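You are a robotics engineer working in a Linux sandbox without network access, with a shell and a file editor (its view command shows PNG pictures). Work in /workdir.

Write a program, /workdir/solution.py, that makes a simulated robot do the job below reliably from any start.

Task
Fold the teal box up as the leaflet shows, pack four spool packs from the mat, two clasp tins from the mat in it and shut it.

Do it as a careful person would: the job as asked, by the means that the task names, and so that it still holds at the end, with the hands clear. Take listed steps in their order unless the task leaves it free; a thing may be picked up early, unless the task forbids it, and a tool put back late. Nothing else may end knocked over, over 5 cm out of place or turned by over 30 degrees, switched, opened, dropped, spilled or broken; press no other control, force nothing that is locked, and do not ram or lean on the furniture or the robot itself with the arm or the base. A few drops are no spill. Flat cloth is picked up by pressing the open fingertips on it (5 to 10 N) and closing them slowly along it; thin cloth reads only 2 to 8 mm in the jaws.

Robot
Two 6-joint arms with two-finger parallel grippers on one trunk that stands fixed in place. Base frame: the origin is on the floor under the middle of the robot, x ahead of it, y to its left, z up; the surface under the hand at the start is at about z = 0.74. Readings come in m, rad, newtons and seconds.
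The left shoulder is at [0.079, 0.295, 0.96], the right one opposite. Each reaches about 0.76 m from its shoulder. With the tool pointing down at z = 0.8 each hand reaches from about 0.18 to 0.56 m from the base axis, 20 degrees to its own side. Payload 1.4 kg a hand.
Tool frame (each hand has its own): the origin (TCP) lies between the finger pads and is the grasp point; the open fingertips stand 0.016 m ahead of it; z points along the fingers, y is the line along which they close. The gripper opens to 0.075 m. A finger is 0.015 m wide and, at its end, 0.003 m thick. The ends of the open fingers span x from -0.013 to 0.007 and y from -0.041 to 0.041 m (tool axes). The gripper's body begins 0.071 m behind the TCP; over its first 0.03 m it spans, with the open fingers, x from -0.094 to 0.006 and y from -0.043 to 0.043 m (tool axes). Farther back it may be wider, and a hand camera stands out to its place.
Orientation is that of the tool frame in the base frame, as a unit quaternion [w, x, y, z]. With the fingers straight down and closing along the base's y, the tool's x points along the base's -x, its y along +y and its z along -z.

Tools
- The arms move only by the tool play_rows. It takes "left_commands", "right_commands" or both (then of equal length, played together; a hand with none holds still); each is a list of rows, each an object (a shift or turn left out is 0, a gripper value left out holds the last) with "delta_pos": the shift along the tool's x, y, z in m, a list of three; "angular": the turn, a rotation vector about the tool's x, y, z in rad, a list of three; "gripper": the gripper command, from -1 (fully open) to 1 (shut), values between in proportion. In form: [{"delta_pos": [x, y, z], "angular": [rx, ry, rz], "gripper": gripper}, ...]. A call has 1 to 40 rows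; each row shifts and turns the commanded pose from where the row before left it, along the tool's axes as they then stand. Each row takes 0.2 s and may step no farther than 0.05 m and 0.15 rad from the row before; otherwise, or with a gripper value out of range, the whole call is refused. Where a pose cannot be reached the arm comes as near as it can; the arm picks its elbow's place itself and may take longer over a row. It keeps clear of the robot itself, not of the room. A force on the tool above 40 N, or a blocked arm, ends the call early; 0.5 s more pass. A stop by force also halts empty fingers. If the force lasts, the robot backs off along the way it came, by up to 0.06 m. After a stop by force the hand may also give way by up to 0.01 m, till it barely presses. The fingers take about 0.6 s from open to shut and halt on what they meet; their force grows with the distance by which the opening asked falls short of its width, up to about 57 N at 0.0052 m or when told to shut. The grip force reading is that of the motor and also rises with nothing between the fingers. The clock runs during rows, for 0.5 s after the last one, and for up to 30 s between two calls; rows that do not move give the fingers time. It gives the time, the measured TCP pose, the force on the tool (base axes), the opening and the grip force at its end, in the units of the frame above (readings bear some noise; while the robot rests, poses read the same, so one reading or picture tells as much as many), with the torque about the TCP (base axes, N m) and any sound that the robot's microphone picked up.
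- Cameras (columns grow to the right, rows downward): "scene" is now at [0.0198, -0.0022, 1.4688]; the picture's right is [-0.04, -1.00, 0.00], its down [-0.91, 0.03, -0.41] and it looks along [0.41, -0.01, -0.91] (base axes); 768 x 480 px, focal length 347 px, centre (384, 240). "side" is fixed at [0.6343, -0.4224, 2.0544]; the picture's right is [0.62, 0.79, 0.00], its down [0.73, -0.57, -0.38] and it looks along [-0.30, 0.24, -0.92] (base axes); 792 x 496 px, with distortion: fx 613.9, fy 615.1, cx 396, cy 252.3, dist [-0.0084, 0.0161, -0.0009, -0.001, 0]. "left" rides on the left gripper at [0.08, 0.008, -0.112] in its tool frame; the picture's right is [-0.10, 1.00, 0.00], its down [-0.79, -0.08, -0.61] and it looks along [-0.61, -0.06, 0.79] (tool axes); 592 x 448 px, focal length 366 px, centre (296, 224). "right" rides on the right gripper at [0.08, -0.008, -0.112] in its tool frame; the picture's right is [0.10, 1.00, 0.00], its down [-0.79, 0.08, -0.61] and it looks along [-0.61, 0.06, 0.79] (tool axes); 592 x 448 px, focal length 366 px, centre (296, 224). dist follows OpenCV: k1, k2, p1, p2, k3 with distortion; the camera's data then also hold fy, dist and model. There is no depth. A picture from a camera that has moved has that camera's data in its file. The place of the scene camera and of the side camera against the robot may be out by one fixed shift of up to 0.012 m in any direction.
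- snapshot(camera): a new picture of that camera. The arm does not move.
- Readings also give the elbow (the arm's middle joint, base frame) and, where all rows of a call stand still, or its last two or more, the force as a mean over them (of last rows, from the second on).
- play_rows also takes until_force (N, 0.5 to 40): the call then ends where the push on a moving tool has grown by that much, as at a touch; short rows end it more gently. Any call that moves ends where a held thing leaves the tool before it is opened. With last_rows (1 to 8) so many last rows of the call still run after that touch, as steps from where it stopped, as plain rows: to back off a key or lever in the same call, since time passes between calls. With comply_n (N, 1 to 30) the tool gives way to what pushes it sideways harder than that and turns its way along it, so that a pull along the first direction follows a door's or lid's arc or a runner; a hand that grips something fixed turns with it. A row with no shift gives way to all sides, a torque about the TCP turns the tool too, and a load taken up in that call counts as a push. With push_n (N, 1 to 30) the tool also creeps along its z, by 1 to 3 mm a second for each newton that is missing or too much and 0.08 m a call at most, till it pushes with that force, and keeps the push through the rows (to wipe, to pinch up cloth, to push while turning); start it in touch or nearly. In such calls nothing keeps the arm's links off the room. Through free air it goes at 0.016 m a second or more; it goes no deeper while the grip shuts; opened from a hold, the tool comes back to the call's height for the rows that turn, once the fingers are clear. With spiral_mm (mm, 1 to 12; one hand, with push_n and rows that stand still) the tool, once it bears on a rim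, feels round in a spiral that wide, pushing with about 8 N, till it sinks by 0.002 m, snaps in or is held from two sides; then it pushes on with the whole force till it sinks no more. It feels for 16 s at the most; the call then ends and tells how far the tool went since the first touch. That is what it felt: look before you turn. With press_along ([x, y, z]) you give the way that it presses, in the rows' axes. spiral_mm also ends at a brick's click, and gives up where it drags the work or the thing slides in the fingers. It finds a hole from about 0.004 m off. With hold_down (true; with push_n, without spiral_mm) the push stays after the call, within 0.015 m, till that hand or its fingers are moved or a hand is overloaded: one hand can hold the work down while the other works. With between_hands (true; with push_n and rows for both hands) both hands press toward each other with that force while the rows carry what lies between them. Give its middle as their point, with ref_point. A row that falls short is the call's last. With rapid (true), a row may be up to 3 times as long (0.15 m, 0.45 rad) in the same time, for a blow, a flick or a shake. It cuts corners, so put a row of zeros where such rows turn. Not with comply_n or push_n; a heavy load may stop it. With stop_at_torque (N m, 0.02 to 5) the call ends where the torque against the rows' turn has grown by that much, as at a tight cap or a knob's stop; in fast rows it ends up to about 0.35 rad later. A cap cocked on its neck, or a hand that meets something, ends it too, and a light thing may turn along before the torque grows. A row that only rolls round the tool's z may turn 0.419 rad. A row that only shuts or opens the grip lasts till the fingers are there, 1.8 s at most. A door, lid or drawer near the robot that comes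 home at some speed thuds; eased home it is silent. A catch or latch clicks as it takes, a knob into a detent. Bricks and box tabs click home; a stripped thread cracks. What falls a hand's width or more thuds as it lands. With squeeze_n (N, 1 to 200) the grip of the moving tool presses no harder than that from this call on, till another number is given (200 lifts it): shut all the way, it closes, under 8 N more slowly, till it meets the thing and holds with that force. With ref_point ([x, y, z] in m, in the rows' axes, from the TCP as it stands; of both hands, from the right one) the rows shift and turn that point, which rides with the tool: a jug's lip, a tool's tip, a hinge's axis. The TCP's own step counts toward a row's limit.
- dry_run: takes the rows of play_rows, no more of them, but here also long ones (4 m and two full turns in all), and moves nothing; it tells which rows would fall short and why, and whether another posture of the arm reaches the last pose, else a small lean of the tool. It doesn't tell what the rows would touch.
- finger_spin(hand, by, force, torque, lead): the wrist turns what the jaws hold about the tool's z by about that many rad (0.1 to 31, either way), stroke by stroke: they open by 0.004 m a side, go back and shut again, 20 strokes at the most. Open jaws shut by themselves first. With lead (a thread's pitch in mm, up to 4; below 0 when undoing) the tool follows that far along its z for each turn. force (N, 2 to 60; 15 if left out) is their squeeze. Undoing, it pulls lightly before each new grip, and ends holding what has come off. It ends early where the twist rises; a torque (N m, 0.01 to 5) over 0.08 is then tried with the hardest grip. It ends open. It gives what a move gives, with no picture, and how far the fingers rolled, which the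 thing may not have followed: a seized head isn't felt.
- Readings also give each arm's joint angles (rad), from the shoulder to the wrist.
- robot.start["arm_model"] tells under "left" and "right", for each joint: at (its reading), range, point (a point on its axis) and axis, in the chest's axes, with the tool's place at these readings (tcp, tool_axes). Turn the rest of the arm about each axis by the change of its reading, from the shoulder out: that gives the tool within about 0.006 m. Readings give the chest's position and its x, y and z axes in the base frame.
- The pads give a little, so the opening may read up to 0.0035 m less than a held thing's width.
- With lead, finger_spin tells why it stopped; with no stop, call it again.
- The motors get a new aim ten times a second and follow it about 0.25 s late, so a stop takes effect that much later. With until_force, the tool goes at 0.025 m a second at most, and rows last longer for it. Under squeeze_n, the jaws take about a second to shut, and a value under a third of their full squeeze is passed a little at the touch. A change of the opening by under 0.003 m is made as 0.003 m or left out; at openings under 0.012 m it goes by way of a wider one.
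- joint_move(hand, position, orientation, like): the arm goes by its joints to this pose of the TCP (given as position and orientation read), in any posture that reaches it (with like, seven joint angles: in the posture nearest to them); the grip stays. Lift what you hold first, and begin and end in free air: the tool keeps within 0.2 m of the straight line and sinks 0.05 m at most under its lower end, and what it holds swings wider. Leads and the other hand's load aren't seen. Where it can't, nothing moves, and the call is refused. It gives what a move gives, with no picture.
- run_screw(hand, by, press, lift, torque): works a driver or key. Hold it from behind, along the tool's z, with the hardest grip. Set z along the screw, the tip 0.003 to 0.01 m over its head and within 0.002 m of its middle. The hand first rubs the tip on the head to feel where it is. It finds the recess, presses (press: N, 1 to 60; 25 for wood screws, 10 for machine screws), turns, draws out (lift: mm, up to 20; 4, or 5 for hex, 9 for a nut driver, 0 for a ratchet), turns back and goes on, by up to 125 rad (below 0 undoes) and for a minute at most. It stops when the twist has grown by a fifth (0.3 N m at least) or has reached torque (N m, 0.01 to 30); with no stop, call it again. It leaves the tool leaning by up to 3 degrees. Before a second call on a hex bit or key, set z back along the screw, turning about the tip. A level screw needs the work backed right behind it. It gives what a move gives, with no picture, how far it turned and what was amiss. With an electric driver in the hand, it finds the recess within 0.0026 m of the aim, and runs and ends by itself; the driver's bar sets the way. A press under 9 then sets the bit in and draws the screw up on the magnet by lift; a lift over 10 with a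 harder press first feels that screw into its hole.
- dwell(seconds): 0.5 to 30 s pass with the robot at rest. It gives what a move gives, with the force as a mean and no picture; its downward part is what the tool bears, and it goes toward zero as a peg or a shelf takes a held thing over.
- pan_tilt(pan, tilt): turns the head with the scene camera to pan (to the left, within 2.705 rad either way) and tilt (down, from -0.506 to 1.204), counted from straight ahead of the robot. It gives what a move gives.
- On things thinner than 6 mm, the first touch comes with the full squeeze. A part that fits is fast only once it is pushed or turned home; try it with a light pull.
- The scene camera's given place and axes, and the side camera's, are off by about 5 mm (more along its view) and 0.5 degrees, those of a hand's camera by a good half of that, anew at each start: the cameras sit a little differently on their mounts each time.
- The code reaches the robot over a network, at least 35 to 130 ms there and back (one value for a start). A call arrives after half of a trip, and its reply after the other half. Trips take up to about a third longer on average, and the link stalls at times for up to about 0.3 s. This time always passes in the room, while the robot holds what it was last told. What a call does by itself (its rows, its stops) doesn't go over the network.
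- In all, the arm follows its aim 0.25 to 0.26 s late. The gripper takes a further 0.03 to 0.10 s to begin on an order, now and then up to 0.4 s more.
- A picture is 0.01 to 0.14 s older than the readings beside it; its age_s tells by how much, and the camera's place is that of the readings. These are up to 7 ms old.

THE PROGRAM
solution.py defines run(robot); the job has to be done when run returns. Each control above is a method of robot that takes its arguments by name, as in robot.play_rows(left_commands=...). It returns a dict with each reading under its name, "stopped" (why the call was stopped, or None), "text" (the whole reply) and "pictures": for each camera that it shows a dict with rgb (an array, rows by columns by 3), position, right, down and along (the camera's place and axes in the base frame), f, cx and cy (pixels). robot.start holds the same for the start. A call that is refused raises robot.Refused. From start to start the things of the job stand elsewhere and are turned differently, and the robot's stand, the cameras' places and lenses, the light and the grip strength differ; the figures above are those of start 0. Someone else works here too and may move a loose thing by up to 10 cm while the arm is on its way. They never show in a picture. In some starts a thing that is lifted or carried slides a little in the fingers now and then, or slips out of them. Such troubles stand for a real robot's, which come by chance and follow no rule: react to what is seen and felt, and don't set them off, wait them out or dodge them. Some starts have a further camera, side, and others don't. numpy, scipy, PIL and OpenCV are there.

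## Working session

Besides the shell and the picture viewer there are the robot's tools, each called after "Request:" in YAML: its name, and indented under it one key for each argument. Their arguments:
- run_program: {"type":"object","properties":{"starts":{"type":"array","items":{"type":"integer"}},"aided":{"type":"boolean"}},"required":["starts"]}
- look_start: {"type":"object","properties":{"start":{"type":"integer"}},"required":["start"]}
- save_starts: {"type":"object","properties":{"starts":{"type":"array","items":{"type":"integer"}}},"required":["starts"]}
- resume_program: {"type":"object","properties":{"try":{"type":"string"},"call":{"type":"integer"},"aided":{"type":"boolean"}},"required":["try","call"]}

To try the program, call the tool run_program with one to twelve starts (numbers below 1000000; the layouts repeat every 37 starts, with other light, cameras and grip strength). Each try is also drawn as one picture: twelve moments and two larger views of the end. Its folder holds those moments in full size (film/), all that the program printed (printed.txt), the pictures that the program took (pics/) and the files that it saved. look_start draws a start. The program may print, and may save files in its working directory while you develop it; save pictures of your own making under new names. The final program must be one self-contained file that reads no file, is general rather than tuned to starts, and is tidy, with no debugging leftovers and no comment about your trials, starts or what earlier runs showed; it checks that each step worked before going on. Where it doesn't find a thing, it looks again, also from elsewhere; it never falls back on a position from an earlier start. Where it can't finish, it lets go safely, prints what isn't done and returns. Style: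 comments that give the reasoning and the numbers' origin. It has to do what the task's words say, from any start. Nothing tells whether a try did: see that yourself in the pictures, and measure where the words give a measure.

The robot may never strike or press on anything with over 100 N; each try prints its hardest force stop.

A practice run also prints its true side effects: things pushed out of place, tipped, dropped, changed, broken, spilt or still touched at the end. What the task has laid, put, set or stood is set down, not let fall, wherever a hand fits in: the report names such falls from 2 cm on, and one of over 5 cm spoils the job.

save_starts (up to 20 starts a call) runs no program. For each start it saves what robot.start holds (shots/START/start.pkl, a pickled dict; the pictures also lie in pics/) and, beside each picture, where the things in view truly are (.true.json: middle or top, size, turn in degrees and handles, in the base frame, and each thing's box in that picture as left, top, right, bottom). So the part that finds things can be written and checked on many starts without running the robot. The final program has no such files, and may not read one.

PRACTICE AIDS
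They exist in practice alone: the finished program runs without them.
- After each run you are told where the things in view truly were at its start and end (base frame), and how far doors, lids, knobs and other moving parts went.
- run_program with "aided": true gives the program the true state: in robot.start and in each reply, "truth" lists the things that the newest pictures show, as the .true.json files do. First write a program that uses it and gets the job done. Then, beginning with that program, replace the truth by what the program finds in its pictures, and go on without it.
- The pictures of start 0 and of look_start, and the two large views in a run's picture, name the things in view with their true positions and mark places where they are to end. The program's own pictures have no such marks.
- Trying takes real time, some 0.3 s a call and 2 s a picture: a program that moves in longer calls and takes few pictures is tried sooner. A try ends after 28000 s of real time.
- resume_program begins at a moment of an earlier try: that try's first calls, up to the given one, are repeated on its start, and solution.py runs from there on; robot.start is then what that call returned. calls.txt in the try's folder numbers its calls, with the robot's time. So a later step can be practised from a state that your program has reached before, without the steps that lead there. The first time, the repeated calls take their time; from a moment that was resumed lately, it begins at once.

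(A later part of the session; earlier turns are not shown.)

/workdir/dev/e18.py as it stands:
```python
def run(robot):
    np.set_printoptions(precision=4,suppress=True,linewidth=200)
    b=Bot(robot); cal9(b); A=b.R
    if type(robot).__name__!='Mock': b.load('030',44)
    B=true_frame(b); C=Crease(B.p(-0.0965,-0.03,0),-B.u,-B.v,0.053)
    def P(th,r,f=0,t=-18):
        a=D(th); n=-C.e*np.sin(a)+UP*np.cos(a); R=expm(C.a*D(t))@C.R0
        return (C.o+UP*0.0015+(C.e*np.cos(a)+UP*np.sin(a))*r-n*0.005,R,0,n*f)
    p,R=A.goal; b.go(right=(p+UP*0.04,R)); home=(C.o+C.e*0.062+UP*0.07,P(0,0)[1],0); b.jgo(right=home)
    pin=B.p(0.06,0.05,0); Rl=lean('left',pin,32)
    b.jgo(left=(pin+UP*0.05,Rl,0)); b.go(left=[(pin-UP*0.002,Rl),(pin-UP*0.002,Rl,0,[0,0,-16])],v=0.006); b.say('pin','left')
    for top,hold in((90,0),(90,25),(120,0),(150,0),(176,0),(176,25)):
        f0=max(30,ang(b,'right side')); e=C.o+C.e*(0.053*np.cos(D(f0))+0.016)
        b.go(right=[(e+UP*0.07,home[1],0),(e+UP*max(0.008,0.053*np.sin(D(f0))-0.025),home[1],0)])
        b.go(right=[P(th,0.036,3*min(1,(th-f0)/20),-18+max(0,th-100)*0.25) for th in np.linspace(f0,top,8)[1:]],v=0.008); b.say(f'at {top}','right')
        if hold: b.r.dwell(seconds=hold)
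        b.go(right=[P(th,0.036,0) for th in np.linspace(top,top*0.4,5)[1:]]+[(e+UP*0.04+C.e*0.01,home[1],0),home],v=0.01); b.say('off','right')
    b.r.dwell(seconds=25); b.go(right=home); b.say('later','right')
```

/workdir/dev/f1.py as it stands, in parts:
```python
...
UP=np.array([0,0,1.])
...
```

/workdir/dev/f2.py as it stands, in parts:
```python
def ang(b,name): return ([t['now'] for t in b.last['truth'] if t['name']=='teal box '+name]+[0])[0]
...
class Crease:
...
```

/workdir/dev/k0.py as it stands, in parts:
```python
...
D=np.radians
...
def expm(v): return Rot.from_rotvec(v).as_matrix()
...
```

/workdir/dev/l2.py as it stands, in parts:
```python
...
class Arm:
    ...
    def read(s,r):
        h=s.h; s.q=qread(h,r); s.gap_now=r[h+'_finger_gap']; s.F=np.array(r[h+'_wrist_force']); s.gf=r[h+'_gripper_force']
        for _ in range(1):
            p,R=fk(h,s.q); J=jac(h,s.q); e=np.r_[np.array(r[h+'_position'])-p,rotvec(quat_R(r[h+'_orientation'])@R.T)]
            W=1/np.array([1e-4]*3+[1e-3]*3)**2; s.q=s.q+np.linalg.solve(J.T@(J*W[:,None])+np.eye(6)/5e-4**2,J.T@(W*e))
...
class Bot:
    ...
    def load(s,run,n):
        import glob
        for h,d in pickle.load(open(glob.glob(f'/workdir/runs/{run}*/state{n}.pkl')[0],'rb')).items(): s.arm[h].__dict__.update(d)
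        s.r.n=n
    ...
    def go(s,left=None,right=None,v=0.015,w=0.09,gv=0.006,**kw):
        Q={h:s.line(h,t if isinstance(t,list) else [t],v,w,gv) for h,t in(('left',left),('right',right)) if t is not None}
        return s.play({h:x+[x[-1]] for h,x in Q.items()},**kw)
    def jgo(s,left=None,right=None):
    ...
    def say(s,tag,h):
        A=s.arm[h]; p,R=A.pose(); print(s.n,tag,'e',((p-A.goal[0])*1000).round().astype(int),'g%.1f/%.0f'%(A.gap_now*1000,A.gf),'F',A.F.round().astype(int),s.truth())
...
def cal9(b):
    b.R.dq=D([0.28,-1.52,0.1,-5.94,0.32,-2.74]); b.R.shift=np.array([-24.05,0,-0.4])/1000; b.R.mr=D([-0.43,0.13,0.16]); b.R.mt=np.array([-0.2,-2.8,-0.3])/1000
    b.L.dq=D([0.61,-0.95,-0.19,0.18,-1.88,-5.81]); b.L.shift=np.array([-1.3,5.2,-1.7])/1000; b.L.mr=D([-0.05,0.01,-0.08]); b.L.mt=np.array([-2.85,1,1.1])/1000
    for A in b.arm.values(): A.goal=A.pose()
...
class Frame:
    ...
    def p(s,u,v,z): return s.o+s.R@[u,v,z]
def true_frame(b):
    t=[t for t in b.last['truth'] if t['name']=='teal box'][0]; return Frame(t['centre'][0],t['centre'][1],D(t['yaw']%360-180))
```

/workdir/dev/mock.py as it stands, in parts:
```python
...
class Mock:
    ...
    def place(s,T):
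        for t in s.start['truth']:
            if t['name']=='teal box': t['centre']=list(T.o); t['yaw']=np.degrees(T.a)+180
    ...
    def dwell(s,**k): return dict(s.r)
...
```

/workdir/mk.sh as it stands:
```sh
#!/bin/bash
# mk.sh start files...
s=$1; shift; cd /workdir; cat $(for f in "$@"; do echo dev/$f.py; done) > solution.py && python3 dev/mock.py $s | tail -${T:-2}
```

```bash
cd /workdir && cat dev/k0.py dev/l2.py dev/f2.py
```

```text
import numpy as np, cv2, pickle, time
from scipy.spatial.transform import Rotation as Rot
D=np.radians
def quat_R(q): return Rot.from_quat([q[1], q[2], q[3], q[0]]).as_matrix()
def Rx(a): c,s=np.cos(a),np.sin(a); return np.array([[1,0,0],[0,c,-s],[0,s,c]])
def Ry(a): c,s=np.cos(a),np.sin(a); return np.array([[c,0,s],[0,1,0],[-s,0,c]])
def Rz(a): c,s=np.cos(a),np.sin(a); return np.array([[c,-s,0],[s,c,0],[0,0,1]])
def rotvec(R): return Rot.from_matrix(R).as_rotvec()
def expm(v): return Rot.from_rotvec(v).as_matrix()
DOWN = np.array([[-1.,0,0],[0,1,0],[0,0,-1]])
BASE={'left':np.array([0.06,0.3,0.96]),'right':np.array([0.06,-0.3,0.96])}
TOOL0=np.array([[0,0,1.],[0,1,0],[-1,0,0]])
QLO=np.array([-2.58,-1.535,0.035-np.pi/2,-1.535,-1.535,-2.059]); QHI=np.array([2.58,2.059,3.054-np.pi/2,1.535,1.535,2.059])
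def fk(h,q,full=False):
    R1=Rz(q[0]); p2=BASE[h]+R1@[0.02,0,0]; R2=R1@Ry(q[1]); p3=p2+R2@[0,0,0.264]
    R3=R2@Ry(q[2]); p4=p3+R3@[0.245,0,0.06]; R4=R3@Ry(q[3]); p5=p4+R4@[0.074,0,0]
    R5=R4@Rz(q[4]); R6=R5@Rx(q[5]); p=p5+R6@[0.1663,0,-0.044]
    if full: return p,R6@TOOL0,np.array([BASE[h],p2,p3,p4,p5,p5]),np.array([R1[:,2],R1[:,1],R1[:,1],R1[:,1],R4[:,2],R5[:,0]])
    return p,R6@TOOL0
def jac(h,q):
    p,R,P,A=fk(h,q,True); return np.vstack([np.cross(A,p-P).T,A.T])
L2=np.hypot(0.245,0.06); A2=np.arctan2(0.06,0.245)
def ik(h,p,R):
    w=p-R@[0.044,0,0.1663]-BASE[h]; q1=np.arctan2(w[1],w[0]); M=Rz(-q1)@R@TOOL0.T
    z=M[:,0]; q5=np.arcsin(np.clip(z[1],-1,1)); pitch=np.arctan2(-z[2],z[0])
    if pitch<-np.pi/2: pitch+=2*np.pi
    N=Rz(-q5)@Ry(-pitch)@M; q6=np.arctan2(N[2,1],N[1,1])
    r=np.hypot(w[0],w[1])-0.02-0.074*np.cos(pitch); zz=w[2]+0.074*np.sin(pitch); d=np.hypot(r,zz)
    c=(0.264**2+d*d-L2*L2)/(2*0.264*d)
    if abs(c)>1: return None
    q2=np.arctan2(r,zz)-np.arccos(c)
    er,ez=r-0.264*np.sin(q2),zz-0.264*np.cos(q2); f=np.arctan2(-ez,er)+A2
    return np.array([q1,q2,f-q2,pitch-f,q5,q6])
def qread(h,r):
    a=r[h+'_joint angles']; s=1 if h=='right' else -1
    return np.array([s*a[0],a[1],a[3]-np.pi/2,a[4],-s*(a[5]-np.pi/2),s*a[6]])

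FRIC=np.array([0.0085,0.022,0.020,0.021,0.020,0.014])
MR={'left':expm([-0.4966,-0.5472,1.6017]),'right':expm([-0.5334,-0.4836,1.4156])}
MT={'left':np.array([0.08,0.0078,-0.1115]),'right':np.array([0.08,-0.0078,-0.1115])}
SAG=np.array([0,0.0015,0.0005,0.009,0.009,0]); LASH=np.array([0.003,0.0005,0,0.001,0.001,0]); FLEX=np.array([0,0,0.001,0.008,0.010,0.010]); UP=np.array([0,0,1.])
KP=np.array([80,80,80,10,10,10.]); TIP=0.016; ZT=0.74
def gtorque(h,q):
    p,R,P,A=fk(h,q,True)
    com=np.array([(P[1]+P[2])/2,(P[2]+P[3])/2,(P[3]+P[4])/2,P[4],P[4]+R[:,2]*0.07]); m=np.array([1.2,0.9,0.45,0.4,0.7])*9.8
    out=np.zeros(6)
    for j in range(6):
        k=max(0,j-1); d=(m[k:,None]*(com[k:]-P[j])).sum(0); out[j]=A[j,1]*d[0]-A[j,0]*d[1]
    return out
class Arm:
    def __init__(s,h,r):
        s.h=h; s.dq=np.zeros(6); s.shift=np.zeros(3); s.mr=np.zeros(3); s.mt=np.zeros(3); s.dir=np.zeros(6); s.bias=np.zeros(6); s.wr=np.zeros(6)
        s.read(r); s.cmd=(np.array(r[h+'_position']),quat_R(r[h+'_orientation'])); s.qdes=s.q.copy(); s.qcmd=s.q.copy(); s.gap=s.gap_now
        s.goal=s.pose()
    def read(s,r):
        h=s.h; s.q=qread(h,r); s.gap_now=r[h+'_finger_gap']; s.F=np.array(r[h+'_wrist_force']); s.gf=r[h+'_gripper_force']
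        for _ in range(1):
            p,R=fk(h,s.q); J=jac(h,s.q); e=np.r_[np.array(r[h+'_position'])-p,rotvec(quat_R(r[h+'_orientation'])@R.T)]
            W=1/np.array([1e-4]*3+[1e-3]*3)**2; s.q=s.q+np.linalg.solve(J.T@(J*W[:,None])+np.eye(6)/5e-4**2,J.T@(W*e))
    def actual(s,q):
        q=q+s.dq+SAG*gtorque(s.h,q); J=jac(s.h,q)
        return q+J.T@np.linalg.solve(J@J.T+np.eye(6)*1e-4,np.r_[s.shift,0,0,0])
    def true_of(s,q,d=0):
        p,R=fk(s.h,s.actual(q)); return p+R[:,2]*TIP,R
    def pose(s):
        e=s.qcmd-s.q; return s.true_of(s.q-LASH*np.tanh(e/0.005)-FLEX*KP*e)
    def solve(s,p,R):
        q=ik(s.h,p-s.shift-R[:,2]*TIP,R)
        if q is None: return None
        q=q-s.dq; q=q-SAG*gtorque(s.h,q)
        for _ in range(2):
            p1,R1=s.true_of(q); w=rotvec(R@R1.T); q=q+np.linalg.solve(jac(s.h,q+s.dq),np.r_[p-p1-np.cross(w,R[:,2]*TIP),w])
        return q if q[2]>-0.92 and (q>QLO).all() and (q<QHI).all() else None
    def row(s,q,gap,wr=None):
        if wr is not None: s.wr=wr
        push=0
        if s.wr.any():
            qa=s.actual(q); R=fk(s.h,qa)[1]; push=jac(s.h,qa).T@np.r_[s.wr[:3],s.wr[3:]+np.cross(R[:,2]*TIP,s.wr[:3])]*(1/KP+FLEX)
        s.dir=np.clip(s.dir+(q-s.qdes)/0.003,-1,1); s.qdes=q
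        s.qcmd=np.clip(q+(FRIC*(1+FLEX*KP)+LASH)*s.dir+s.bias+push,QLO,QHI); p,R=fk(s.h,s.qcmd); p0,R0=s.cmd
        d=R0.T@(p-p0); a=rotvec(R0.T@R); k=min(1,0.0495/(np.linalg.norm(d)+1e-9),0.148/(np.linalg.norm(a)+1e-9))
        d,a=d*k,a*k; s.cmd=(p0+R0@d,R0@expm(a)); s.gap=gap
        return {'delta_pos':d.tolist(),'angular':a.tolist(),'gripper':float(np.clip(1-2*gap/0.075,-1,1))}
LOG=[]
class Count:
    def __init__(s,r): s.__dict__.update(r=r,n=0)
    def __getattr__(s,k):
        def f(**kw): s.n+=1; return getattr(s.r,k)(**kw)
        return f
class Bot:
    def __init__(s,robot):
        s.r=Count(robot); s.last=robot.start; s.arm={h:Arm(h,robot.start) for h in('left','right')}; s.L=s.arm['left']; s.R=s.arm['right']
    @property
    def n(s): return s.r.n
    def save(s): pickle.dump({h:A.__dict__ for h,A in s.arm.items()},open(f'state{s.n}.pkl','wb'))
    def load(s,run,n):
        import glob
        for h,d in pickle.load(open(glob.glob(f'/workdir/runs/{run}*/state{n}.pkl')[0],'rb')).items(): s.arm[h].__dict__.update(d)
        s.r.n=n
    def play(s,Q,**kw):
        n=max(len(v) for v in Q.values()); i0=0
        while i0<n:
            a={h+'_commands':[s.arm[h].row(*v[min(i,len(v)-1)]) for i in range(i0,min(n,i0+40))] for h,v in Q.items()}
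            s.last=r=s.r.play_rows(**a,**kw)
            for A in s.arm.values(): A.read(r)
            odd=[(k,v) for k,v in r.items() if k not in KNOWN and 'allow a turn' not in k and not k.startswith(('left_','right_'))]
            if r['stopped'] or odd: print('   !',s.n,str(r['stopped'] or odd)[:90])
            if r['stopped'] or any('reach' in k for k,v in odd):
                for h,A in s.arm.items():
                    if h in Q: A.cmd=fk(h,A.q); A.qcmd=A.q.copy()
                if 'held thing' in str(r['stopped']): i0+=int(r['stopped'].split()[3]); continue
                for h in Q:
                    A=s.arm[h]; A.qdes=A.q.copy(); A.goal=A.pose(); A.dir[:]=0; A.wr=np.zeros(6)
                raise RuntimeError('stopped')
            i0+=40
        s.save(); return True
    def line(s,h,pts,v=0.015,w=0.09,gv=0.006):
        A=s.arm[h]; p0,R0=A.goal; g0=A.gap; w0=A.wr; out=[]
        for t in pts:
            p,R=np.array(t[0],float),t[1]; g=t[2] if len(t)>2 else g0; a=rotvec(R0.T@R); w1=np.r_[t[3],0,0,0][:6] if len(t)>3 else np.zeros(6)
            n=max(1,int(np.ceil(max(np.linalg.norm(w1[:3]-w0[:3])/3,np.linalg.norm(p-p0)/v,np.linalg.norm(a)/w,abs(g-g0)/gv)-1e-6)))
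            for i in range(1,n+1):
                q=A.solve(p0+(p-p0)*i/n,R0@expm(a*i/n))
                if q is None or (q<QLO).any() or (q>QHI).any(): raise RuntimeError(f'unreachable {h} {p} {q}')
                out.append((q,g0+(g-g0)*i/n,w0+(w1-w0)*i/n))
            p0,R0,g0,w0=p,R,g,w1
        A.goal=(p0,R0); return out
    def go(s,left=None,right=None,v=0.015,w=0.09,gv=0.006,**kw):
        Q={h:s.line(h,t if isinstance(t,list) else [t],v,w,gv) for h,t in(('left',left),('right',right)) if t is not None}
        return s.play({h:x+[x[-1]] for h,x in Q.items()},**kw)
    def jgo(s,left=None,right=None):
        Q={}
        for h,t in(('left',left),('right',right)):
            if t is None: continue
            A=s.arm[h]; q=t if isinstance(t,np.ndarray) else A.solve(np.array(t[0],float),t[1]); g=t[2] if not isinstance(t,np.ndarray) and len(t)>2 else A.gap
            if q is None or (q<QLO).any() or (q>QHI).any(): raise RuntimeError(f'unreachable {h} {t} {q}')
            tw=jac(h,(q+A.qdes)/2)@(q-A.qdes); n=int(max(np.linalg.norm(tw[:3])/0.025,np.linalg.norm(tw[3:])/0.09))+3
            Q[h]=[(A.qdes+(q-A.qdes)*min(1,i/(n-1)),g,np.zeros(6)) for i in range(1,n+1)]; A.goal=A.true_of(q,0*q); A.bias[:]=0
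        return s.play(Q)
    def trim(s,*hs,n=2):
        for _ in range(n):
            Q={}
            for h in hs:
                A=s.arm[h]; e=A.qdes+LASH*A.dir-A.q; use=np.abs(e)>np.array([.001,.0012,.0012,.003,.003,.005])
                if not use.any(): continue
                A.bias+=np.where(use,e,0); A.dir=np.where(use,np.sign(e),A.dir); Q[h]=[(A.qdes,A.gap)]*2
            if Q: s.play(Q)
    def snap(s,c): return s.r.snapshot(camera=c)['pictures'][c]
    def truth(s):
        T={t['name'][9:]:t for t in s.last.get('truth',[]) if t['name'].startswith('teal box')}
        b=T.get('',{}); B=true_frame(s) if b else None
        return (f"[{B.o[0]*1000:.0f} {B.o[1]*1000:.0f} {np.degrees(B.a):.0f}] "+(f"tilt{b.get('tilt')} " if b.get('tilt') else '') if b else '')+' '.join(f"{''.join(w[0] for w in k.split())}={t['now']:.0f}" for k,t in sorted(T.items()) if 'now' in t and abs(t['now'])>1.5)
    def say(s,tag,h):
        A=s.arm[h]; p,R=A.pose(); print(s.n,tag,'e',((p-A.goal[0])*1000).round().astype(int),'g%.1f/%.0f'%(A.gap_now*1000,A.gf),'F',A.F.round().astype(int),s.truth())
KNOWN={'arm_model','stops so far','stopped','text','clock','chest position','chest axes','head pan, tilt','truth','pictures'}
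PARK={'left':np.array([0.6,0.1,0,1.4,0,0]),'right':np.array([-0.7,0.1,0,1.4,0,0])}
def cal9(b):
    b.R.dq=D([0.28,-1.52,0.1,-5.94,0.32,-2.74]); b.R.shift=np.array([-24.05,0,-0.4])/1000; b.R.mr=D([-0.43,0.13,0.16]); b.R.mt=np.array([-0.2,-2.8,-0.3])/1000
    b.L.dq=D([0.61,-0.95,-0.19,0.18,-1.88,-5.81]); b.L.shift=np.array([-1.3,5.2,-1.7])/1000; b.L.mr=D([-0.05,0.01,-0.08]); b.L.mt=np.array([-2.85,1,1.1])/1000
    for A in b.arm.values(): A.goal=A.pose()
def tool(z,x):
    z=np.array(z,float); z/=np.linalg.norm(z); x=np.array(x,float); x-=z*(x@z); x/=np.linalg.norm(x); return np.array([x,np.cross(z,x),z]).T
class Frame:
    def __init__(s,x,y,a): s.o=np.array([x,y,ZT]); s.a=a; s.R=Rz(a); s.u,s.v,s.z=s.R.T
    def p(s,u,v,z): return s.o+s.R@[u,v,z]
def true_frame(b):
    t=[t for t in b.last['truth'] if t['name']=='teal box'][0]; return Frame(t['centre'][0],t['centre'][1],D(t['yaw']%360-180))
def ang(b,name): return ([t['now'] for t in b.last['truth'] if t['name']=='teal box '+name]+[0])[0]
def lean(h,p,tilt,roll=0):
    az=np.arctan2(p[1]-BASE[h][1],p[0]-BASE[h][0]); return Rz(az)@Ry(-D(tilt))@DOWN@Rz(D(roll))
def drag(b,h,B,T,at=(0,0),tilt=20,N=12,mu=0.35):
    A=b.arm[h]; R=B.R.T@lean(h,(B.p(*at,0)+T.p(*at,0))/2,tilt); R=Rz(-(T.a-B.a)/2)@R; down=np.r_[0,0,-N,0,0,0]
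    b.jgo(**{h:(B.p(*at,0.07),B.R@R,0.075)})
    b.go(**{h:[(B.p(*at,0.01),B.R@R),(B.p(*at,-0.002),B.R@R),(B.p(*at,-0.002),B.R@R,0.075,down)]},v=0.008)
    p0,R0=A.pose(); goal=(T.o+T.R@B.R.T@(p0-B.o),T.R@B.R.T@R0); p,Rn=p0,R0; cp,cR=A.goal
    for k in range(3):
        d=(goal[0]-p)*[1,1,0]; a=rotvec(goal[1]@Rn.T)[2]; n=np.hypot(np.linalg.norm(d),0.12*a)
        if n<0.005: break
        wr=down+mu*N*np.r_[d,0,0,0.12**2*a]/n
        b.go(**{h:[(cp,cR,0.075,wr),(cp+d,Rz(a)@cR,0.075,wr)]},v=0.01,w=0.04)
        p,Rn=A.pose(); cp=np.r_[p[:2],cp[2]]; cR=Rz(rotvec(Rn@cR.T)[2])@cR; A.goal=(cp,cR)
        print(b.n,'drag',((p-goal[0])*1000).round(),np.degrees(rotvec(Rn@goal[1].T)).round(1),b.truth())
    b.go(**{h:[(cp,cR,0.075,down/2),(cp,cR),(cp+UP*0.07,cR)]})
    if type(b.r.r).__name__=='Mock': b.r.r.place(T)
class Crease:
    def __init__(s,o,e,x,L):
        s.o,s.e,s.L=np.array(o),np.array(e),L; s.a=np.cross(e,UP); s.R0=tool(-UP,x); s.sy=np.sign(s.R0[:,1]@e)
    def inner(s,d,t,g,N,dz=0,cmd=None,k=1,H=0):
        R=expm(s.a*D(t))@s.R0; half=R[:,1]*s.sy*(g+0.003)/2; F=-UP*N-s.e*H
        return (s.o-s.e*d+UP*(0.003+dz+0.002*max(0,np.sin(D(t))))+half,R,g if cmd is None else cmd,np.r_[F,np.cross(-half*k,F)])
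    def tip(s,A):
        p,R=A.pose(); q=p-R[:,1]*s.sy*(A.gap_now+0.003)/2-s.o
        return -q@s.e,q[2],np.degrees(np.arctan2(R[:,2]@s.e,-R[:,2]@UP))
def tell(b,C,tag,h='right'):
    A=b.arm[h]; d,z,t=C.tip(A); print(b.n,tag,'d%.0f z%.0f t%.1f g%.1f/%.0f Fz%.0f'%(d*1000,z*1000,t,A.gap_now*1000,A.gf,A.F[2]),b.truth())
def most(A,C,t1):
    while t1>0 and any(A.solve(*C.inner(d,t1+2,g,0)[:2]) is None for d in(0,0.025) for g in(0,0.06)): t1-=2
    return t1
def stroke(b,C,f0,t1,d=0.015,S=12,N=16,H=2,z=-0.005,t0=-2.5,steps=1):
    A=b.R; t1=most(A,C,t1)
    b.jgo(right=C.inner(d,t0,0.075,0,0.02+C.L*np.sin(D(f0))))
    b.go(right=[C.inner(d,t0,0.075,0,0.005),C.inner(d,t0,0.075,0,z),C.inner(d,t0,0.075,N,z,k=0.6)],v=0.006)
    g=C.L*np.cos(D(f0))+d-0.003
    b.go(right=[C.inner(d,t0,g,N,z,k=0.8,H=H),C.inner(d,t0,g,N,z,cmd=g-0.016,H=H)],gv=0.004,squeeze_n=S); tell(b,C,'shut')
    for ts in np.array_split(np.linspace(t0,t1,2+int((t1-t0)/5))[1:],steps):
        g=A.gap_now; d,_,ta=C.tip(A)
        b.go(right=[C.inner(d,t,g-(d+0.003)*(1-np.cos(D(t-ta))),N-max(0,t-15)*0.2,z,cmd=max(0,g-0.02),H=H) for t in ts],w=0.09,gv=1); tell(b,C,'t%.0f'%ts[-1])
    g=A.gap_now; d,z,t=C.tip(A); A.gap=g
    b.go(right=C.inner(d,t,min(0.075,g+0.03),6),gv=0.015,squeeze_n=200); b.go(right=C.inner(0.012,0,0.075,0,0.02)); tell(b,C,'let go')
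def over(b,C,f0,t1,N=8,deep=0.012):
    A=b.R
    def face(t,g,N,cmd=None):
        R=expm(C.a*D(t))@C.R0; return (C.o+UP*0.0015-R[:,2]*deep,R,g if cmd is None else cmd,np.r_[-UP*N,np.cross(R[:,2]*deep,-UP*N)+C.a*0.15*(N>0)])
    b.go(right=[C.inner(0.008,0,0.075,0,0.0),C.inner(0.008,0,0.075,0,-0.005),C.inner(0.008,0,0.075,12,-0.005)],v=0.006)
    for g in(0.03,0.02,0.01,0.0): b.go(right=C.inner(0.003,0,g,12,-0.003),gv=0.005,squeeze_n=30); tell(b,C,'close')
    for t in (15,25,most(A,C,t1)):
        b.go(right=face(t,0,N),w=0.06); tell(b,C,'over')
    b.go(right=face(0,0,0),w=0.06); tell(b,C,'back')
    b.go(right=face(0,0.05,0),squeeze_n=200,gv=0.02); p,R=A.goal; b.go(right=(p+UP*0.06,R)); tell(b,C,'let go')
```

```bash
cd /workdir && cat dev/mock.py dev/mon.py
```

```text
# kinematic stand-in for the robot: catches unreachable poses and typos before a real try
import sys,pickle,json,glob,copy,numpy as np
ns={}; exec(open('/workdir/dev/k0.py').read(),ns)
class Mock:
    class Refused(Exception): pass
    def __init__(s,n):
        s.start=pickle.load(open(f'/workdir/shots/{n}/start.pkl','rb')); th={}
        for f in glob.glob(f'/workdir/shots/{n}/pics/*.true.json'):
            for t in json.load(open(f))['things']: th[t['name'],tuple(t.get('centre',t.get('top',[])))]=t
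        s.start['truth']=list(th.values()); s.r=dict(s.start); s.n=0; s.rows=0
        s.pose={h:[np.array(s.r[h+'_position']),ns['quat_R'](s.r[h+'_orientation'])] for h in('left','right')}
    def play_rows(s,**kw):
        s.n+=1
        for h in('left','right'):
            for row in kw.get(h+'_commands') or []:
                p,R=s.pose[h]; s.pose[h]=[p+R@row['delta_pos'],R@ns['expm'](row['angular'])]; s.r[h+'_finger_gap']=(1-row['gripper'])*0.0375
            p,R=s.pose[h]; q=ns['ik'](h,p,R); k=1 if h=='right' else -1
            s.r[h+'_position']=p.tolist(); s.r[h+'_orientation']=np.roll(ns['Rot'].from_matrix(R).as_quat(),1).tolist()
            s.r[h+'_joint angles']=[k*q[0],q[1],0,q[2]+np.pi/2,q[3],-k*q[4]+np.pi/2,k*q[5]]
        s.r['stopped']=None; s.r['pictures']={}; return dict(s.r)
    def place(s,T):
        for t in s.start['truth']:
            if t['name']=='teal box': t['centre']=list(T.o); t['yaw']=np.degrees(T.a)+180
    def snapshot(s,camera): return {'pictures':s.start['pictures']}
    def pan_tilt(s,**k): return dict(s.r)
    def dwell(s,**k): return dict(s.r)
if __name__=='__main__':
    import runpy,os; os.makedirs('/tmp/mock',exist_ok=True); os.chdir('/tmp/mock')
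    m=Mock(int(sys.argv[1])); runpy.run_path('/workdir/solution.py')['run'](m); print('calls',m.n)
import sys,glob,cv2,numpy as np
# usage: mon.py run cam(s) [first last] [cols] -> view/a.png
run=glob.glob(f'/workdir/runs/{sys.argv[1]}*')[0]; cams=sys.argv[2].split(',')
a,b=(int(sys.argv[3]),int(sys.argv[4])) if len(sys.argv)>4 else (1,9999); cols=int(sys.argv[5]) if len(sys.argv)>5 else 3
fs=[f for f in sorted(glob.glob(run+'/pics/*.png')) if f.split('_')[-1][:-4] in cams and a<=int(f.split('/')[-1].split('_')[0])<=b]
w=min(592,1776//cols); h=int(w*448/592); ims=[]
for f in fs:
    im=cv2.imread(f)
    if 'scene' in f: im=im[110:362,218:551]
    if 'side' in f: im=im[150:440,240:623]
    im=cv2.resize(im,(w,h),interpolation=cv2.INTER_CUBIC if im.shape[1]<w else cv2.INTER_AREA); cv2.putText(im,f.split('/')[-1][:-4],(3,16),0,0.55,(0,255,255),2); ims.append(im)
while len(ims)%cols: ims.append(ims[0]*0)
cv2.imwrite('/workdir/view/a.png',np.vstack([np.hstack(ims[i:i+cols]) for i in range(0,len(ims),cols)])); print(len(fs))
```

```bash
cd /workdir && python3 - <<'E'
s=open('dev/e18.py').read()
s=s.replace("p,R=A.goal; b.go(right=(p+UP*0.04,R)); home=","p,R=A.goal\n    if type(robot).__name__!='Mock': b.go(right=(p+UP*0.04,R))\n    else: robot.place(Frame(.405,-.141,D(6))); B=true_frame(b); C=Crease(B.p(-0.0965,-0.03,0),-B.u,-B.v,0.053)\n    home=")
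open('dev/e18.py','w').write(s)
E
T=12 ./mk.sh 9 k0 l2 f2 e18
```

```text
8 at 90 e [22  9  6] g0.0/0 F [0 0 0] [405 -141 6] 
10 off e [4 5 8] g0.0/0 F [0 0 0] [405 -141 6] 
12 at 120 e [16  7  1] g0.0/0 F [0 0 0] [405 -141 6] 
13 off e [4 5 8] g0.0/0 F [0 0 0] [405 -141 6] 
15 at 150 e [ 7  4 -5] g0.0/0 F [0 0 0] [405 -141 6] 
16 off e [4 5 8] g0.0/0 F [0 0 0] [405 -141 6] 
18 at 176 e [-3  1 -9] g0.0/0 F [0 0 0] [405 -141 6] 
19 off e [4 5 8] g0.0/0 F [0 0 0] [405 -141 6] 
21 at 176 e [-3  1 -9] g0.0/0 F [0 0 0] [405 -141 6] 
23 off e [4 5 8] g0.0/0 F [0 0 0] [405 -141 6] 
25 later e [4 5 8] g0.0/0 F [0 0 0] [405 -141 6] 
calls 22
```

Request:
resume_program:
  try: "030_start9"
  call: 44
  aided: true

```text
start 9: the program crashed; ended at 174 s after 19 calls; force stops 0; side effects: order box is still touched; order box right side is still touched; picture: runs/032_start9/film.png
truly, at the start (base frame, m): teal box middle [0.397, -0.143, 0.741], turned -173.0 degrees; spool pack middle [0.456, 0.171, 0.759], turned -85.0 degrees; teal box inside top [0.397, -0.145, 0.743], turned -173.0 degrees; spool pack middle [0.368, 0.173, 0.759], turned -96.0 degrees; spool pack middle [0.371, 0.267, 0.759], turned -87.0 degrees; spool pack middle [0.459, 0.265, 0.759], turned -93.0 degrees; clasp tin middle [0.544, 0.169, 0.756], turned -91.0 degrees; clasp tin middle [0.547, 0.263, 0.756], turned -91.0 degrees; teal box right front ear middle [0.262, -0.046, 0.741], turned to -0.0 degrees (shut 90.0, open 0.0); teal box wall top middle [0.38, -0.001, 0.741], turned to -0.0 degrees (shut 90.0, open 0.0); teal box front wall middle [0.384, -0.03, 0.741], turned to -0.0 degrees (shut 90.0, open 0.0); teal box inner wall middle [0.377, 0.028, 0.741],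 turned to -0.0 degrees (shut 90.0, open 0.0); teal box right side middle [0.275, -0.157, 0.741], turned to 0.0 degrees (shut 90.0, open 0.0); mat middle [0.457, 0.218, 0.742], turned -91.0 degrees; teal box right back ear middle [0.288, -0.269, 0.741], turned to 0.0 degrees (shut 90.0, open 0.0); teal box left front ear middle [0.506, -0.017, 0.741], turned to -0.0 degrees (shut 90.0, open 0.0)
truly, at the end (base frame, m): teal box middle [0.41, -0.143, 0.741], turned -173.0 degrees; spool pack middle [0.456, 0.171, 0.759], turned -85.0 degrees; teal box inside top [0.41, -0.145, 0.743], turned -173.0 degrees; spool pack middle [0.368, 0.173, 0.759], turned -96.0 degrees; spool pack middle [0.371, 0.267, 0.759], turned -87.0 degrees; spool pack middle [0.459, 0.265, 0.759], turned -93.0 degrees; clasp tin middle [0.544, 0.169, 0.756], turned -91.0 degrees; clasp tin middle [0.547, 0.263, 0.756], turned -91.0 degrees; teal box right side middle [0.329, -0.153, 0.763], turned to 125.8 degrees (shut 90.0, open 0.0); teal box front wall middle [0.396, -0.031, 0.742], turned to 0.2 degrees (shut 90.0, open 0.0); teal box right back ear middle [0.343, -0.265, 0.763], turned to 0.1 degrees (shut 90.0, open 0.0); teal box left side middle [0.532, -0.128, 0.742], turned to 0.1 degrees (shut 90.0, open 0.0); teal box left front ear middle [0.518, -0.017, 0.742], turned to 0.2 degrees (shut 90.0, open 0.0); teal box wall top middle [0.392, -0.001, 0.742], turned to -0.0 degrees (shut 90.0, open 0.0); teal box back wall middle [0.424, -0.256, 0.741], turned to 0.0 degrees (shut 90.0, open 0.0); teal box inner wall middle [0.388, 0.028, 0.742], turned to -0.0 degrees (shut 90.0, open 0.0)
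truly, parts that move: teal box right front ear turns from 90 (shut) to 0 (open) degrees: -0 at the start, -0.1 to -0 on the way, -0.1 at the end; teal box wall top turns from 90 (shut) to 0 (open) degrees: -0 at the start, -0 to -0 on the way, -0 at the end; teal box front wall turns from 90 (shut) to 0 (open) degrees: -0 at the start, -0 to 0.3 on the way, 0.2 at the end; teal box inner wall turns from 90 (shut) to 0 (open) degrees: -0 at the start, -0 to -0 on the way, -0 at the end; teal box right side turns from 90 (shut) to 0 (open) degrees: 0 at the start, 0 to 126.5 on the way, 125.8 at the end; teal box right back ear turns from 90 (shut) to 0 (open) degrees: 0 at the start, 0 to 0.1 on the way, 0.1 at the end; teal box left front ear turns from 90 (shut) to 0 (open) degrees: -0 at the start, -0 to 0.2 on the way, 0.2 at the end; teal box back wall turns from 90 (shut) to 0 (open) degrees: -0 at the start, -0 to -0 on the way, 0 at the end
48 pin e [-5 -4  5] g0.0/38 F [-1  1 21] [405 -141 6] rs=30
50 at 90 e [-6 -3  0] g0.0/40 F [-10  -2   5] [407 -142 6] rs=76
51 off e [2 1 3] g0.0/41 F [-2  1 -4] [407 -143 6] rs=36
53 at 90 e [0 2 1] g0.0/41 F [-9 -3  2] [408 -143 7] rs=82
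55 off e [3 0 3] g0.0/41 F [-1  1 -5] [409 -143 7] rs=48
57 at 120 e [-10  -1  -3] g0.0/41 F [-11  -3   3] [409 -143 7] rs=95
58 off e [2 0 3] g0.0/40 F [ 0 -1 -4] [409 -143 7] rs=50
60 at 150 e [-22  -6  -3] g0.0/41 F [-11  -2   4] [409 -143 7] rs=103
61 off e [2 0 3] g0.0/41 F [ 2 -2 -5] [409 -143 7] rs=55
   ! 63 [('right hand out of reach, approached as far as the arm can', 'row 17 (row 17: the arm wo
Traceback (most recent call last):
  File "solution.py", line 237, in run
    b.go(right=[P(th,0.036,3*min(1,(th-f0)/20),-18+max(0,th-100)*0.25) for th in np.linspace(f0,top,8)[1:]],v=0.008); b.say(f'at {top}','right')
    ~~~~^^^^^^^^^^^^^^^^^^^^^^^^^^^^^^^^^^^^^^^^^^^^^^^^^^^^^^^^^^^^^^^^^^^^^^^^^^^^^^^^^^^^^^^^^^^^^^^^^^^^^^^^^^^^
  File "solution.py", line 130, in go
    return s.play({h:x+[x[-1]] for h,x in Q.items()},**kw)
           ~~~~~~^^^^^^^^^^^^^^^^^^^^^^^^^^^^^^^^^^^^^^^^^
  File "solution.py", line 114, in play
    raise RuntimeError('stopped')
RuntimeError: stopped
```

View /workdir/runs/032_start9/film.png

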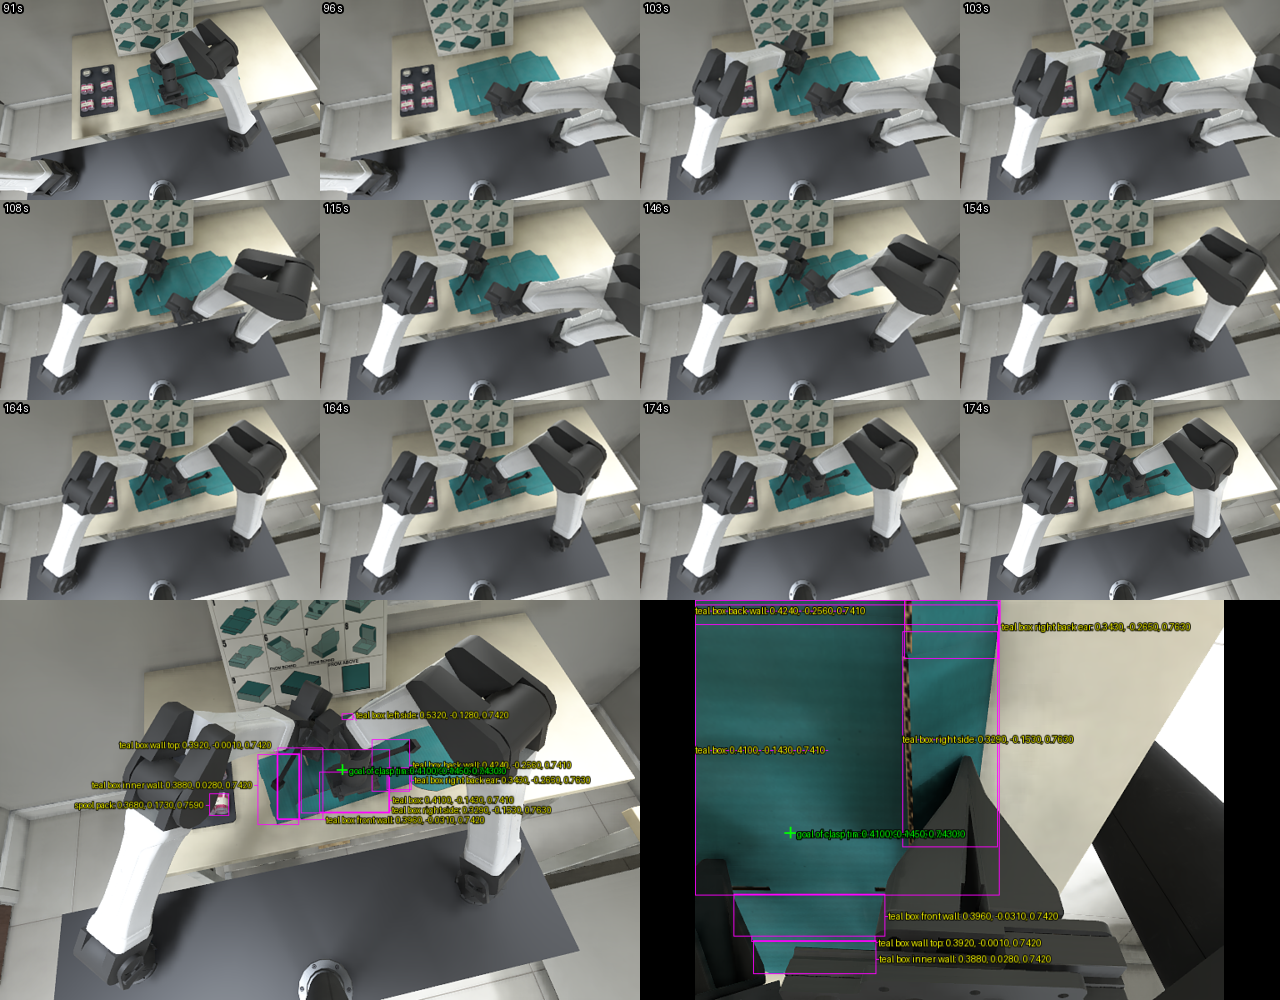

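```bash
cd /workdir && cat runs/032_start9/printed.txt | head -30 && tail -5 runs/032_start9/calls.txt | cut -c1-600 && ls runs/032_start9 runs/032_start9/film
```

```text
48 pin e [-5 -4  5] g0.0/38 F [-1  1 21] [405 -141 6] rs=30
50 at 90 e [-6 -3  0] g0.0/40 F [-10  -2   5] [407 -142 6] rs=76
51 off e [2 1 3] g0.0/41 F [-2  1 -4] [407 -143 6] rs=36
53 at 90 e [0 2 1] g0.0/41 F [-9 -3  2] [408 -143 7] rs=82
55 off e [3 0 3] g0.0/41 F [-1  1 -5] [409 -143 7] rs=48
57 at 120 e [-10  -1  -3] g0.0/41 F [-11  -3   3] [409 -143 7] rs=95
58 off e [2 0 3] g0.0/40 F [ 0 -1 -4] [409 -143 7] rs=50
60 at 150 e [-22  -6  -3] g0.0/41 F [-11  -2   4] [409 -143 7] rs=103
61 off e [2 0 3] g0.0/41 F [ 2 -2 -5] [409 -143 7] rs=55
   ! 63 [('right hand out of reach, approached as far as the arm can', 'row 17 (row 17: the arm wo
Traceback (most recent call last):
  File "solution.py", line 237, in run
    b.go(right=[P(th,0.036,3*min(1,(th-f0)/20),-18+max(0,th-100)*0.25) for th in np.linspace(f0,top,8)[1:]],v=0.008); b.say(f'at {top}','right')
    ~~~~^^^^^^^^^^^^^^^^^^^^^^^^^^^^^^^^^^^^^^^^^^^^^^^^^^^^^^^^^^^^^^^^^^^^^^^^^^^^^^^^^^^^^^^^^^^^^^^^^^^^^^^^^^^^
  File "solution.py", line 130, in go
    return s.play({h:x+[x[-1]] for h,x in Q.items()},**kw)
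           ~~~~~~^^^^^^^^^^^^^^^^^^^^^^^^^^^^^^^^^^^^^^^^^
  File "solution.py", line 114, in play
    raise RuntimeError('stopped')
RuntimeError: stopped
59 159.7 s play_rows
60 163.9 s play_rows
61 168.1 s play_rows
62 170.1 s play_rows
63 174.2 s play_rows
runs/032_start9:
calls.txt
film
film.png
printed.txt
solution.py
state45.pkl
state46.pkl
state47.pkl
state48.pkl
state49.pkl
state50.pkl
state51.pkl
state52.pkl
state53.pkl
state55.pkl
state56.pkl
state57.pkl
state58.pkl
state59.pkl
state60.pkl
state61.pkl
state62.pkl

runs/032_start9/film:
00_91s.png
01_96s.png
02_103s.png
03_103s.png
04_108s.png
05_115s.png
06_146s.png
07_154s.png
08_164s.png
09_164s.png
10_174s.png
11_174s.png
```

```bash
cd /workdir
cat > dev/e19.py <<'E'
def run(robot):
    np.set_printoptions(precision=4,suppress=True,linewidth=200)
    b=Bot(robot); cal9(b); A=b.R; mock=type(robot).__name__=='Mock'
    if not mock: b.load('032',61)
    else: robot.place(Frame(.409,-.143,D(7)))
    B=true_frame(b); C=Crease(B.p(-0.0965,-0.03,0),-B.u,-B.v,0.053)
    def P(th,r,f=0,t=-24):
        a=D(th); n=-C.e*np.sin(a)+UP*np.cos(a); R=expm(C.a*D(t))@C.R0
        return (C.o+UP*0.0015+(C.e*np.cos(a)+UP*np.sin(a))*r-n*0.005,R,0,n*f)
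    home=(C.o+C.e*0.062+UP*0.07,P(0,0)[1],0); b.jgo(right=home)
    for top,hold in((135,0),(160,0),(178,0),(178,25)):
        f0=max(50,ang(b,'right side')); e=C.o+C.e*(0.053*np.cos(D(f0))+0.02)
        b.go(right=[(e+UP*0.07,home[1],0),(e+UP*0.04,home[1],0)])
        b.go(right=[P(th,0.044,5*min(1,(th-f0)/20)) for th in np.linspace(f0,top,8)[1:]],v=0.008); b.say(f'at {top}','right')
        if hold: b.r.dwell(seconds=hold)
        b.go(right=[P(th,0.044,0) for th in np.linspace(top,top*0.45,5)[1:]]+[(e+UP*0.045+C.e*0.01,home[1],0),home],v=0.01); b.say('off','right')
    b.r.dwell(seconds=25); b.go(right=home); b.say('later','right')
E
T=12 ./mk.sh 9 k0 l2 f2 e19
```

```text
3 at 135 e [22 13  3] g0.0/0 F [0 0 0] [409 -143 7] 
4 off e [7 1 9] g0.0/0 F [0 0 0] [409 -143 7] 
6 at 160 e [ 4  7 -8] g0.0/0 F [0 0 0] [409 -143 7] 
7 off e [7 1 9] g0.0/0 F [0 0 0] [409 -143 7] 
9 at 178 e [ -9   2 -15] g0.0/0 F [0 0 0] [409 -143 7] 
10 off e [7 1 9] g0.0/0 F [0 0 0] [409 -143 7] 
12 at 178 e [ -9   2 -15] g0.0/0 F [0 0 0] [409 -143 7] 
14 off e [7 1 9] g0.0/0 F [0 0 0] [409 -143 7] 
16 later e [7 1 9] g0.0/0 F [0 0 0] [409 -143 7] 
calls 14
```

Request:
resume_program:
  try: "032_start9"
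  call: 61
  aided: true

```text
start 9: the program ran to its end; ended at 260 s after 16 calls; force stops 0; side effects: order box is still touched; picture: runs/033_start9/film.png
truly, at the start (base frame, m): teal box middle [0.397, -0.143, 0.741], turned -173.0 degrees; spool pack middle [0.456, 0.171, 0.759], turned -85.0 degrees; teal box inside top [0.397, -0.145, 0.743], turned -173.0 degrees; spool pack middle [0.368, 0.173, 0.759], turned -96.0 degrees; spool pack middle [0.371, 0.267, 0.759], turned -87.0 degrees; spool pack middle [0.459, 0.265, 0.759], turned -93.0 degrees; clasp tin middle [0.544, 0.169, 0.756], turned -91.0 degrees; clasp tin middle [0.547, 0.263, 0.756], turned -91.0 degrees; teal box right front ear middle [0.262, -0.046, 0.741], turned to -0.0 degrees (shut 90.0, open 0.0); teal box wall top middle [0.38, -0.001, 0.741], turned to -0.0 degrees (shut 90.0, open 0.0); teal box front wall middle [0.384, -0.03, 0.741], turned to -0.0 degrees (shut 90.0, open 0.0); teal box inner wall middle [0.377, 0.028, 0.741], turned to -0.0 degrees (shut 90.0, open 0.0); teal box right side middle [0.275, -0.157, 0.741], turned to 0.0 degrees (shut 90.0, open 0.0); mat middle [0.457, 0.218, 0.742], turned -91.0 degrees; teal box right back ear middle [0.288, -0.269, 0.741], turned to 0.0 degrees (shut 90.0, open 0.0); teal box left front ear middle [0.506, -0.017, 0.741], turned to -0.0 degrees (shut 90.0, open 0.0)
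truly, at the end (base frame, m): teal box middle [0.41, -0.144, 0.741], turned -173.0 degrees; spool pack middle [0.456, 0.171, 0.759], turned -85.0 degrees; teal box inside top [0.411, -0.145, 0.743], turned -173.0 degrees; spool pack middle [0.368, 0.173, 0.759], turned -96.0 degrees; spool pack middle [0.371, 0.267, 0.759], turned -87.0 degrees; spool pack middle [0.459, 0.265, 0.759], turned -93.0 degrees; clasp tin middle [0.544, 0.169, 0.756], turned -91.0 degrees; clasp tin middle [0.547, 0.263, 0.756], turned -91.0 degrees; teal box front wall middle [0.396, -0.031, 0.742], turned to 0.2 degrees (shut 90.0, open 0.0); teal box right side middle [0.296, -0.158, 0.761], turned to 46.1 degrees (shut 90.0, open 0.0); teal box left side middle [0.533, -0.128, 0.742], turned to 0.1 degrees (shut 90.0, open 0.0); teal box left front ear middle [0.519, -0.017, 0.742], turned to 0.2 degrees (shut 90.0, open 0.0); teal box wall top middle [0.393, -0.002, 0.742], turned to -0.0 degrees (shut 90.0, open 0.0); teal box right back ear middle [0.31, -0.27, 0.761], turned to 0.0 degrees (shut 90.0, open 0.0); teal box inner wall middle [0.389, 0.028, 0.742], turned to -0.0 degrees (shut 90.0, open 0.0); teal box right front ear middle [0.283, -0.046, 0.761], turned to -0.0 degrees (shut 90.0, open 0.0)
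truly, parts that move: teal box right front ear turns from 90 (shut) to 0 (open) degrees: -0 at the start, -0 to -0 on the way, -0 at the end; teal box wall top turns from 90 (shut) to 0 (open) degrees: -0 at the start, -0 to -0 on the way, -0 at the end; teal box front wall turns from 90 (shut) to 0 (open) degrees: -0 at the start, -0 to 0.3 on the way, 0.2 at the end; teal box inner wall turns from 90 (shut) to 0 (open) degrees: -0 at the start, -0 to -0 on the way, -0 at the end; teal box right side turns from 90 (shut) to 0 (open) degrees: 0 at the start, 0 to 103 on the way, 46.1 at the end; teal box right back ear turns from 90 (shut) to 0 (open) degrees: 0 at the start, 0 to 0.1 on the way, 0 at the end; teal box left front ear turns from 90 (shut) to 0 (open) degrees: -0 at the start, -0 to 0.2 on the way, 0.2 at the end; teal box back wall turns from 90 (shut) to 0 (open) degrees: -0 at the start, -0 to -0 on the way, 0 at the end
64 at 135 e [15  8  5] g0.0/41 F [-6 -2  2] [409 -143 7] rs=55
65 off e [3 1 3] g0.0/41 F [ 2 -1 -5] [409 -143 7] rs=46
67 at 160 e [-3  3 -5] g0.0/41 F [-5 -2  3] [409 -143 7] rs=46
68 off e [2 0 4] g0.0/40 F [-2  0 -4] [409 -143 7] rs=46
70 at 178 e [-13  -3  -6] g0.0/41 F [-8 -2  9] [410 -143 7] rs=46
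71 off e [4 2 3] g0.0/41 F [-3  2 -5] [410 -144 7] rs=46
73 at 178 e [-12  -2  -5] g0.0/40 F [-8 -2 12] [410 -144 7] rs=46
75 off e [3 0 2] g0.0/41 F [-2  1 -5] [410 -144 7] rs=46
77 later e [6 1 5] g0.0/41 F [ 0  2 -4] [410 -144 7] rs=46
```

```bash
cd /workdir && sed -i 's/P(th,0.044,5\*min/P(th,0.034,6*min/; s/P(th,0.044,0)/P(th,0.034,0)/; s/t=-24/t=-20/; s/(e+UP\*0.04,home\[1\],0)\])/(e+UP*0.028,home[1],0)])/; s/e+UP\*0.045+C.e/e+UP*0.035+C.e/' dev/e19.py && T=3 ./mk.sh 9 k0 l2 f2 e19
```

```text
14 off e [ 7  0 10] g0.0/0 F [0 0 0] [409 -143 7] 
16 later e [ 7  0 10] g0.0/0 F [0 0 0] [409 -143 7] 
calls 14
```

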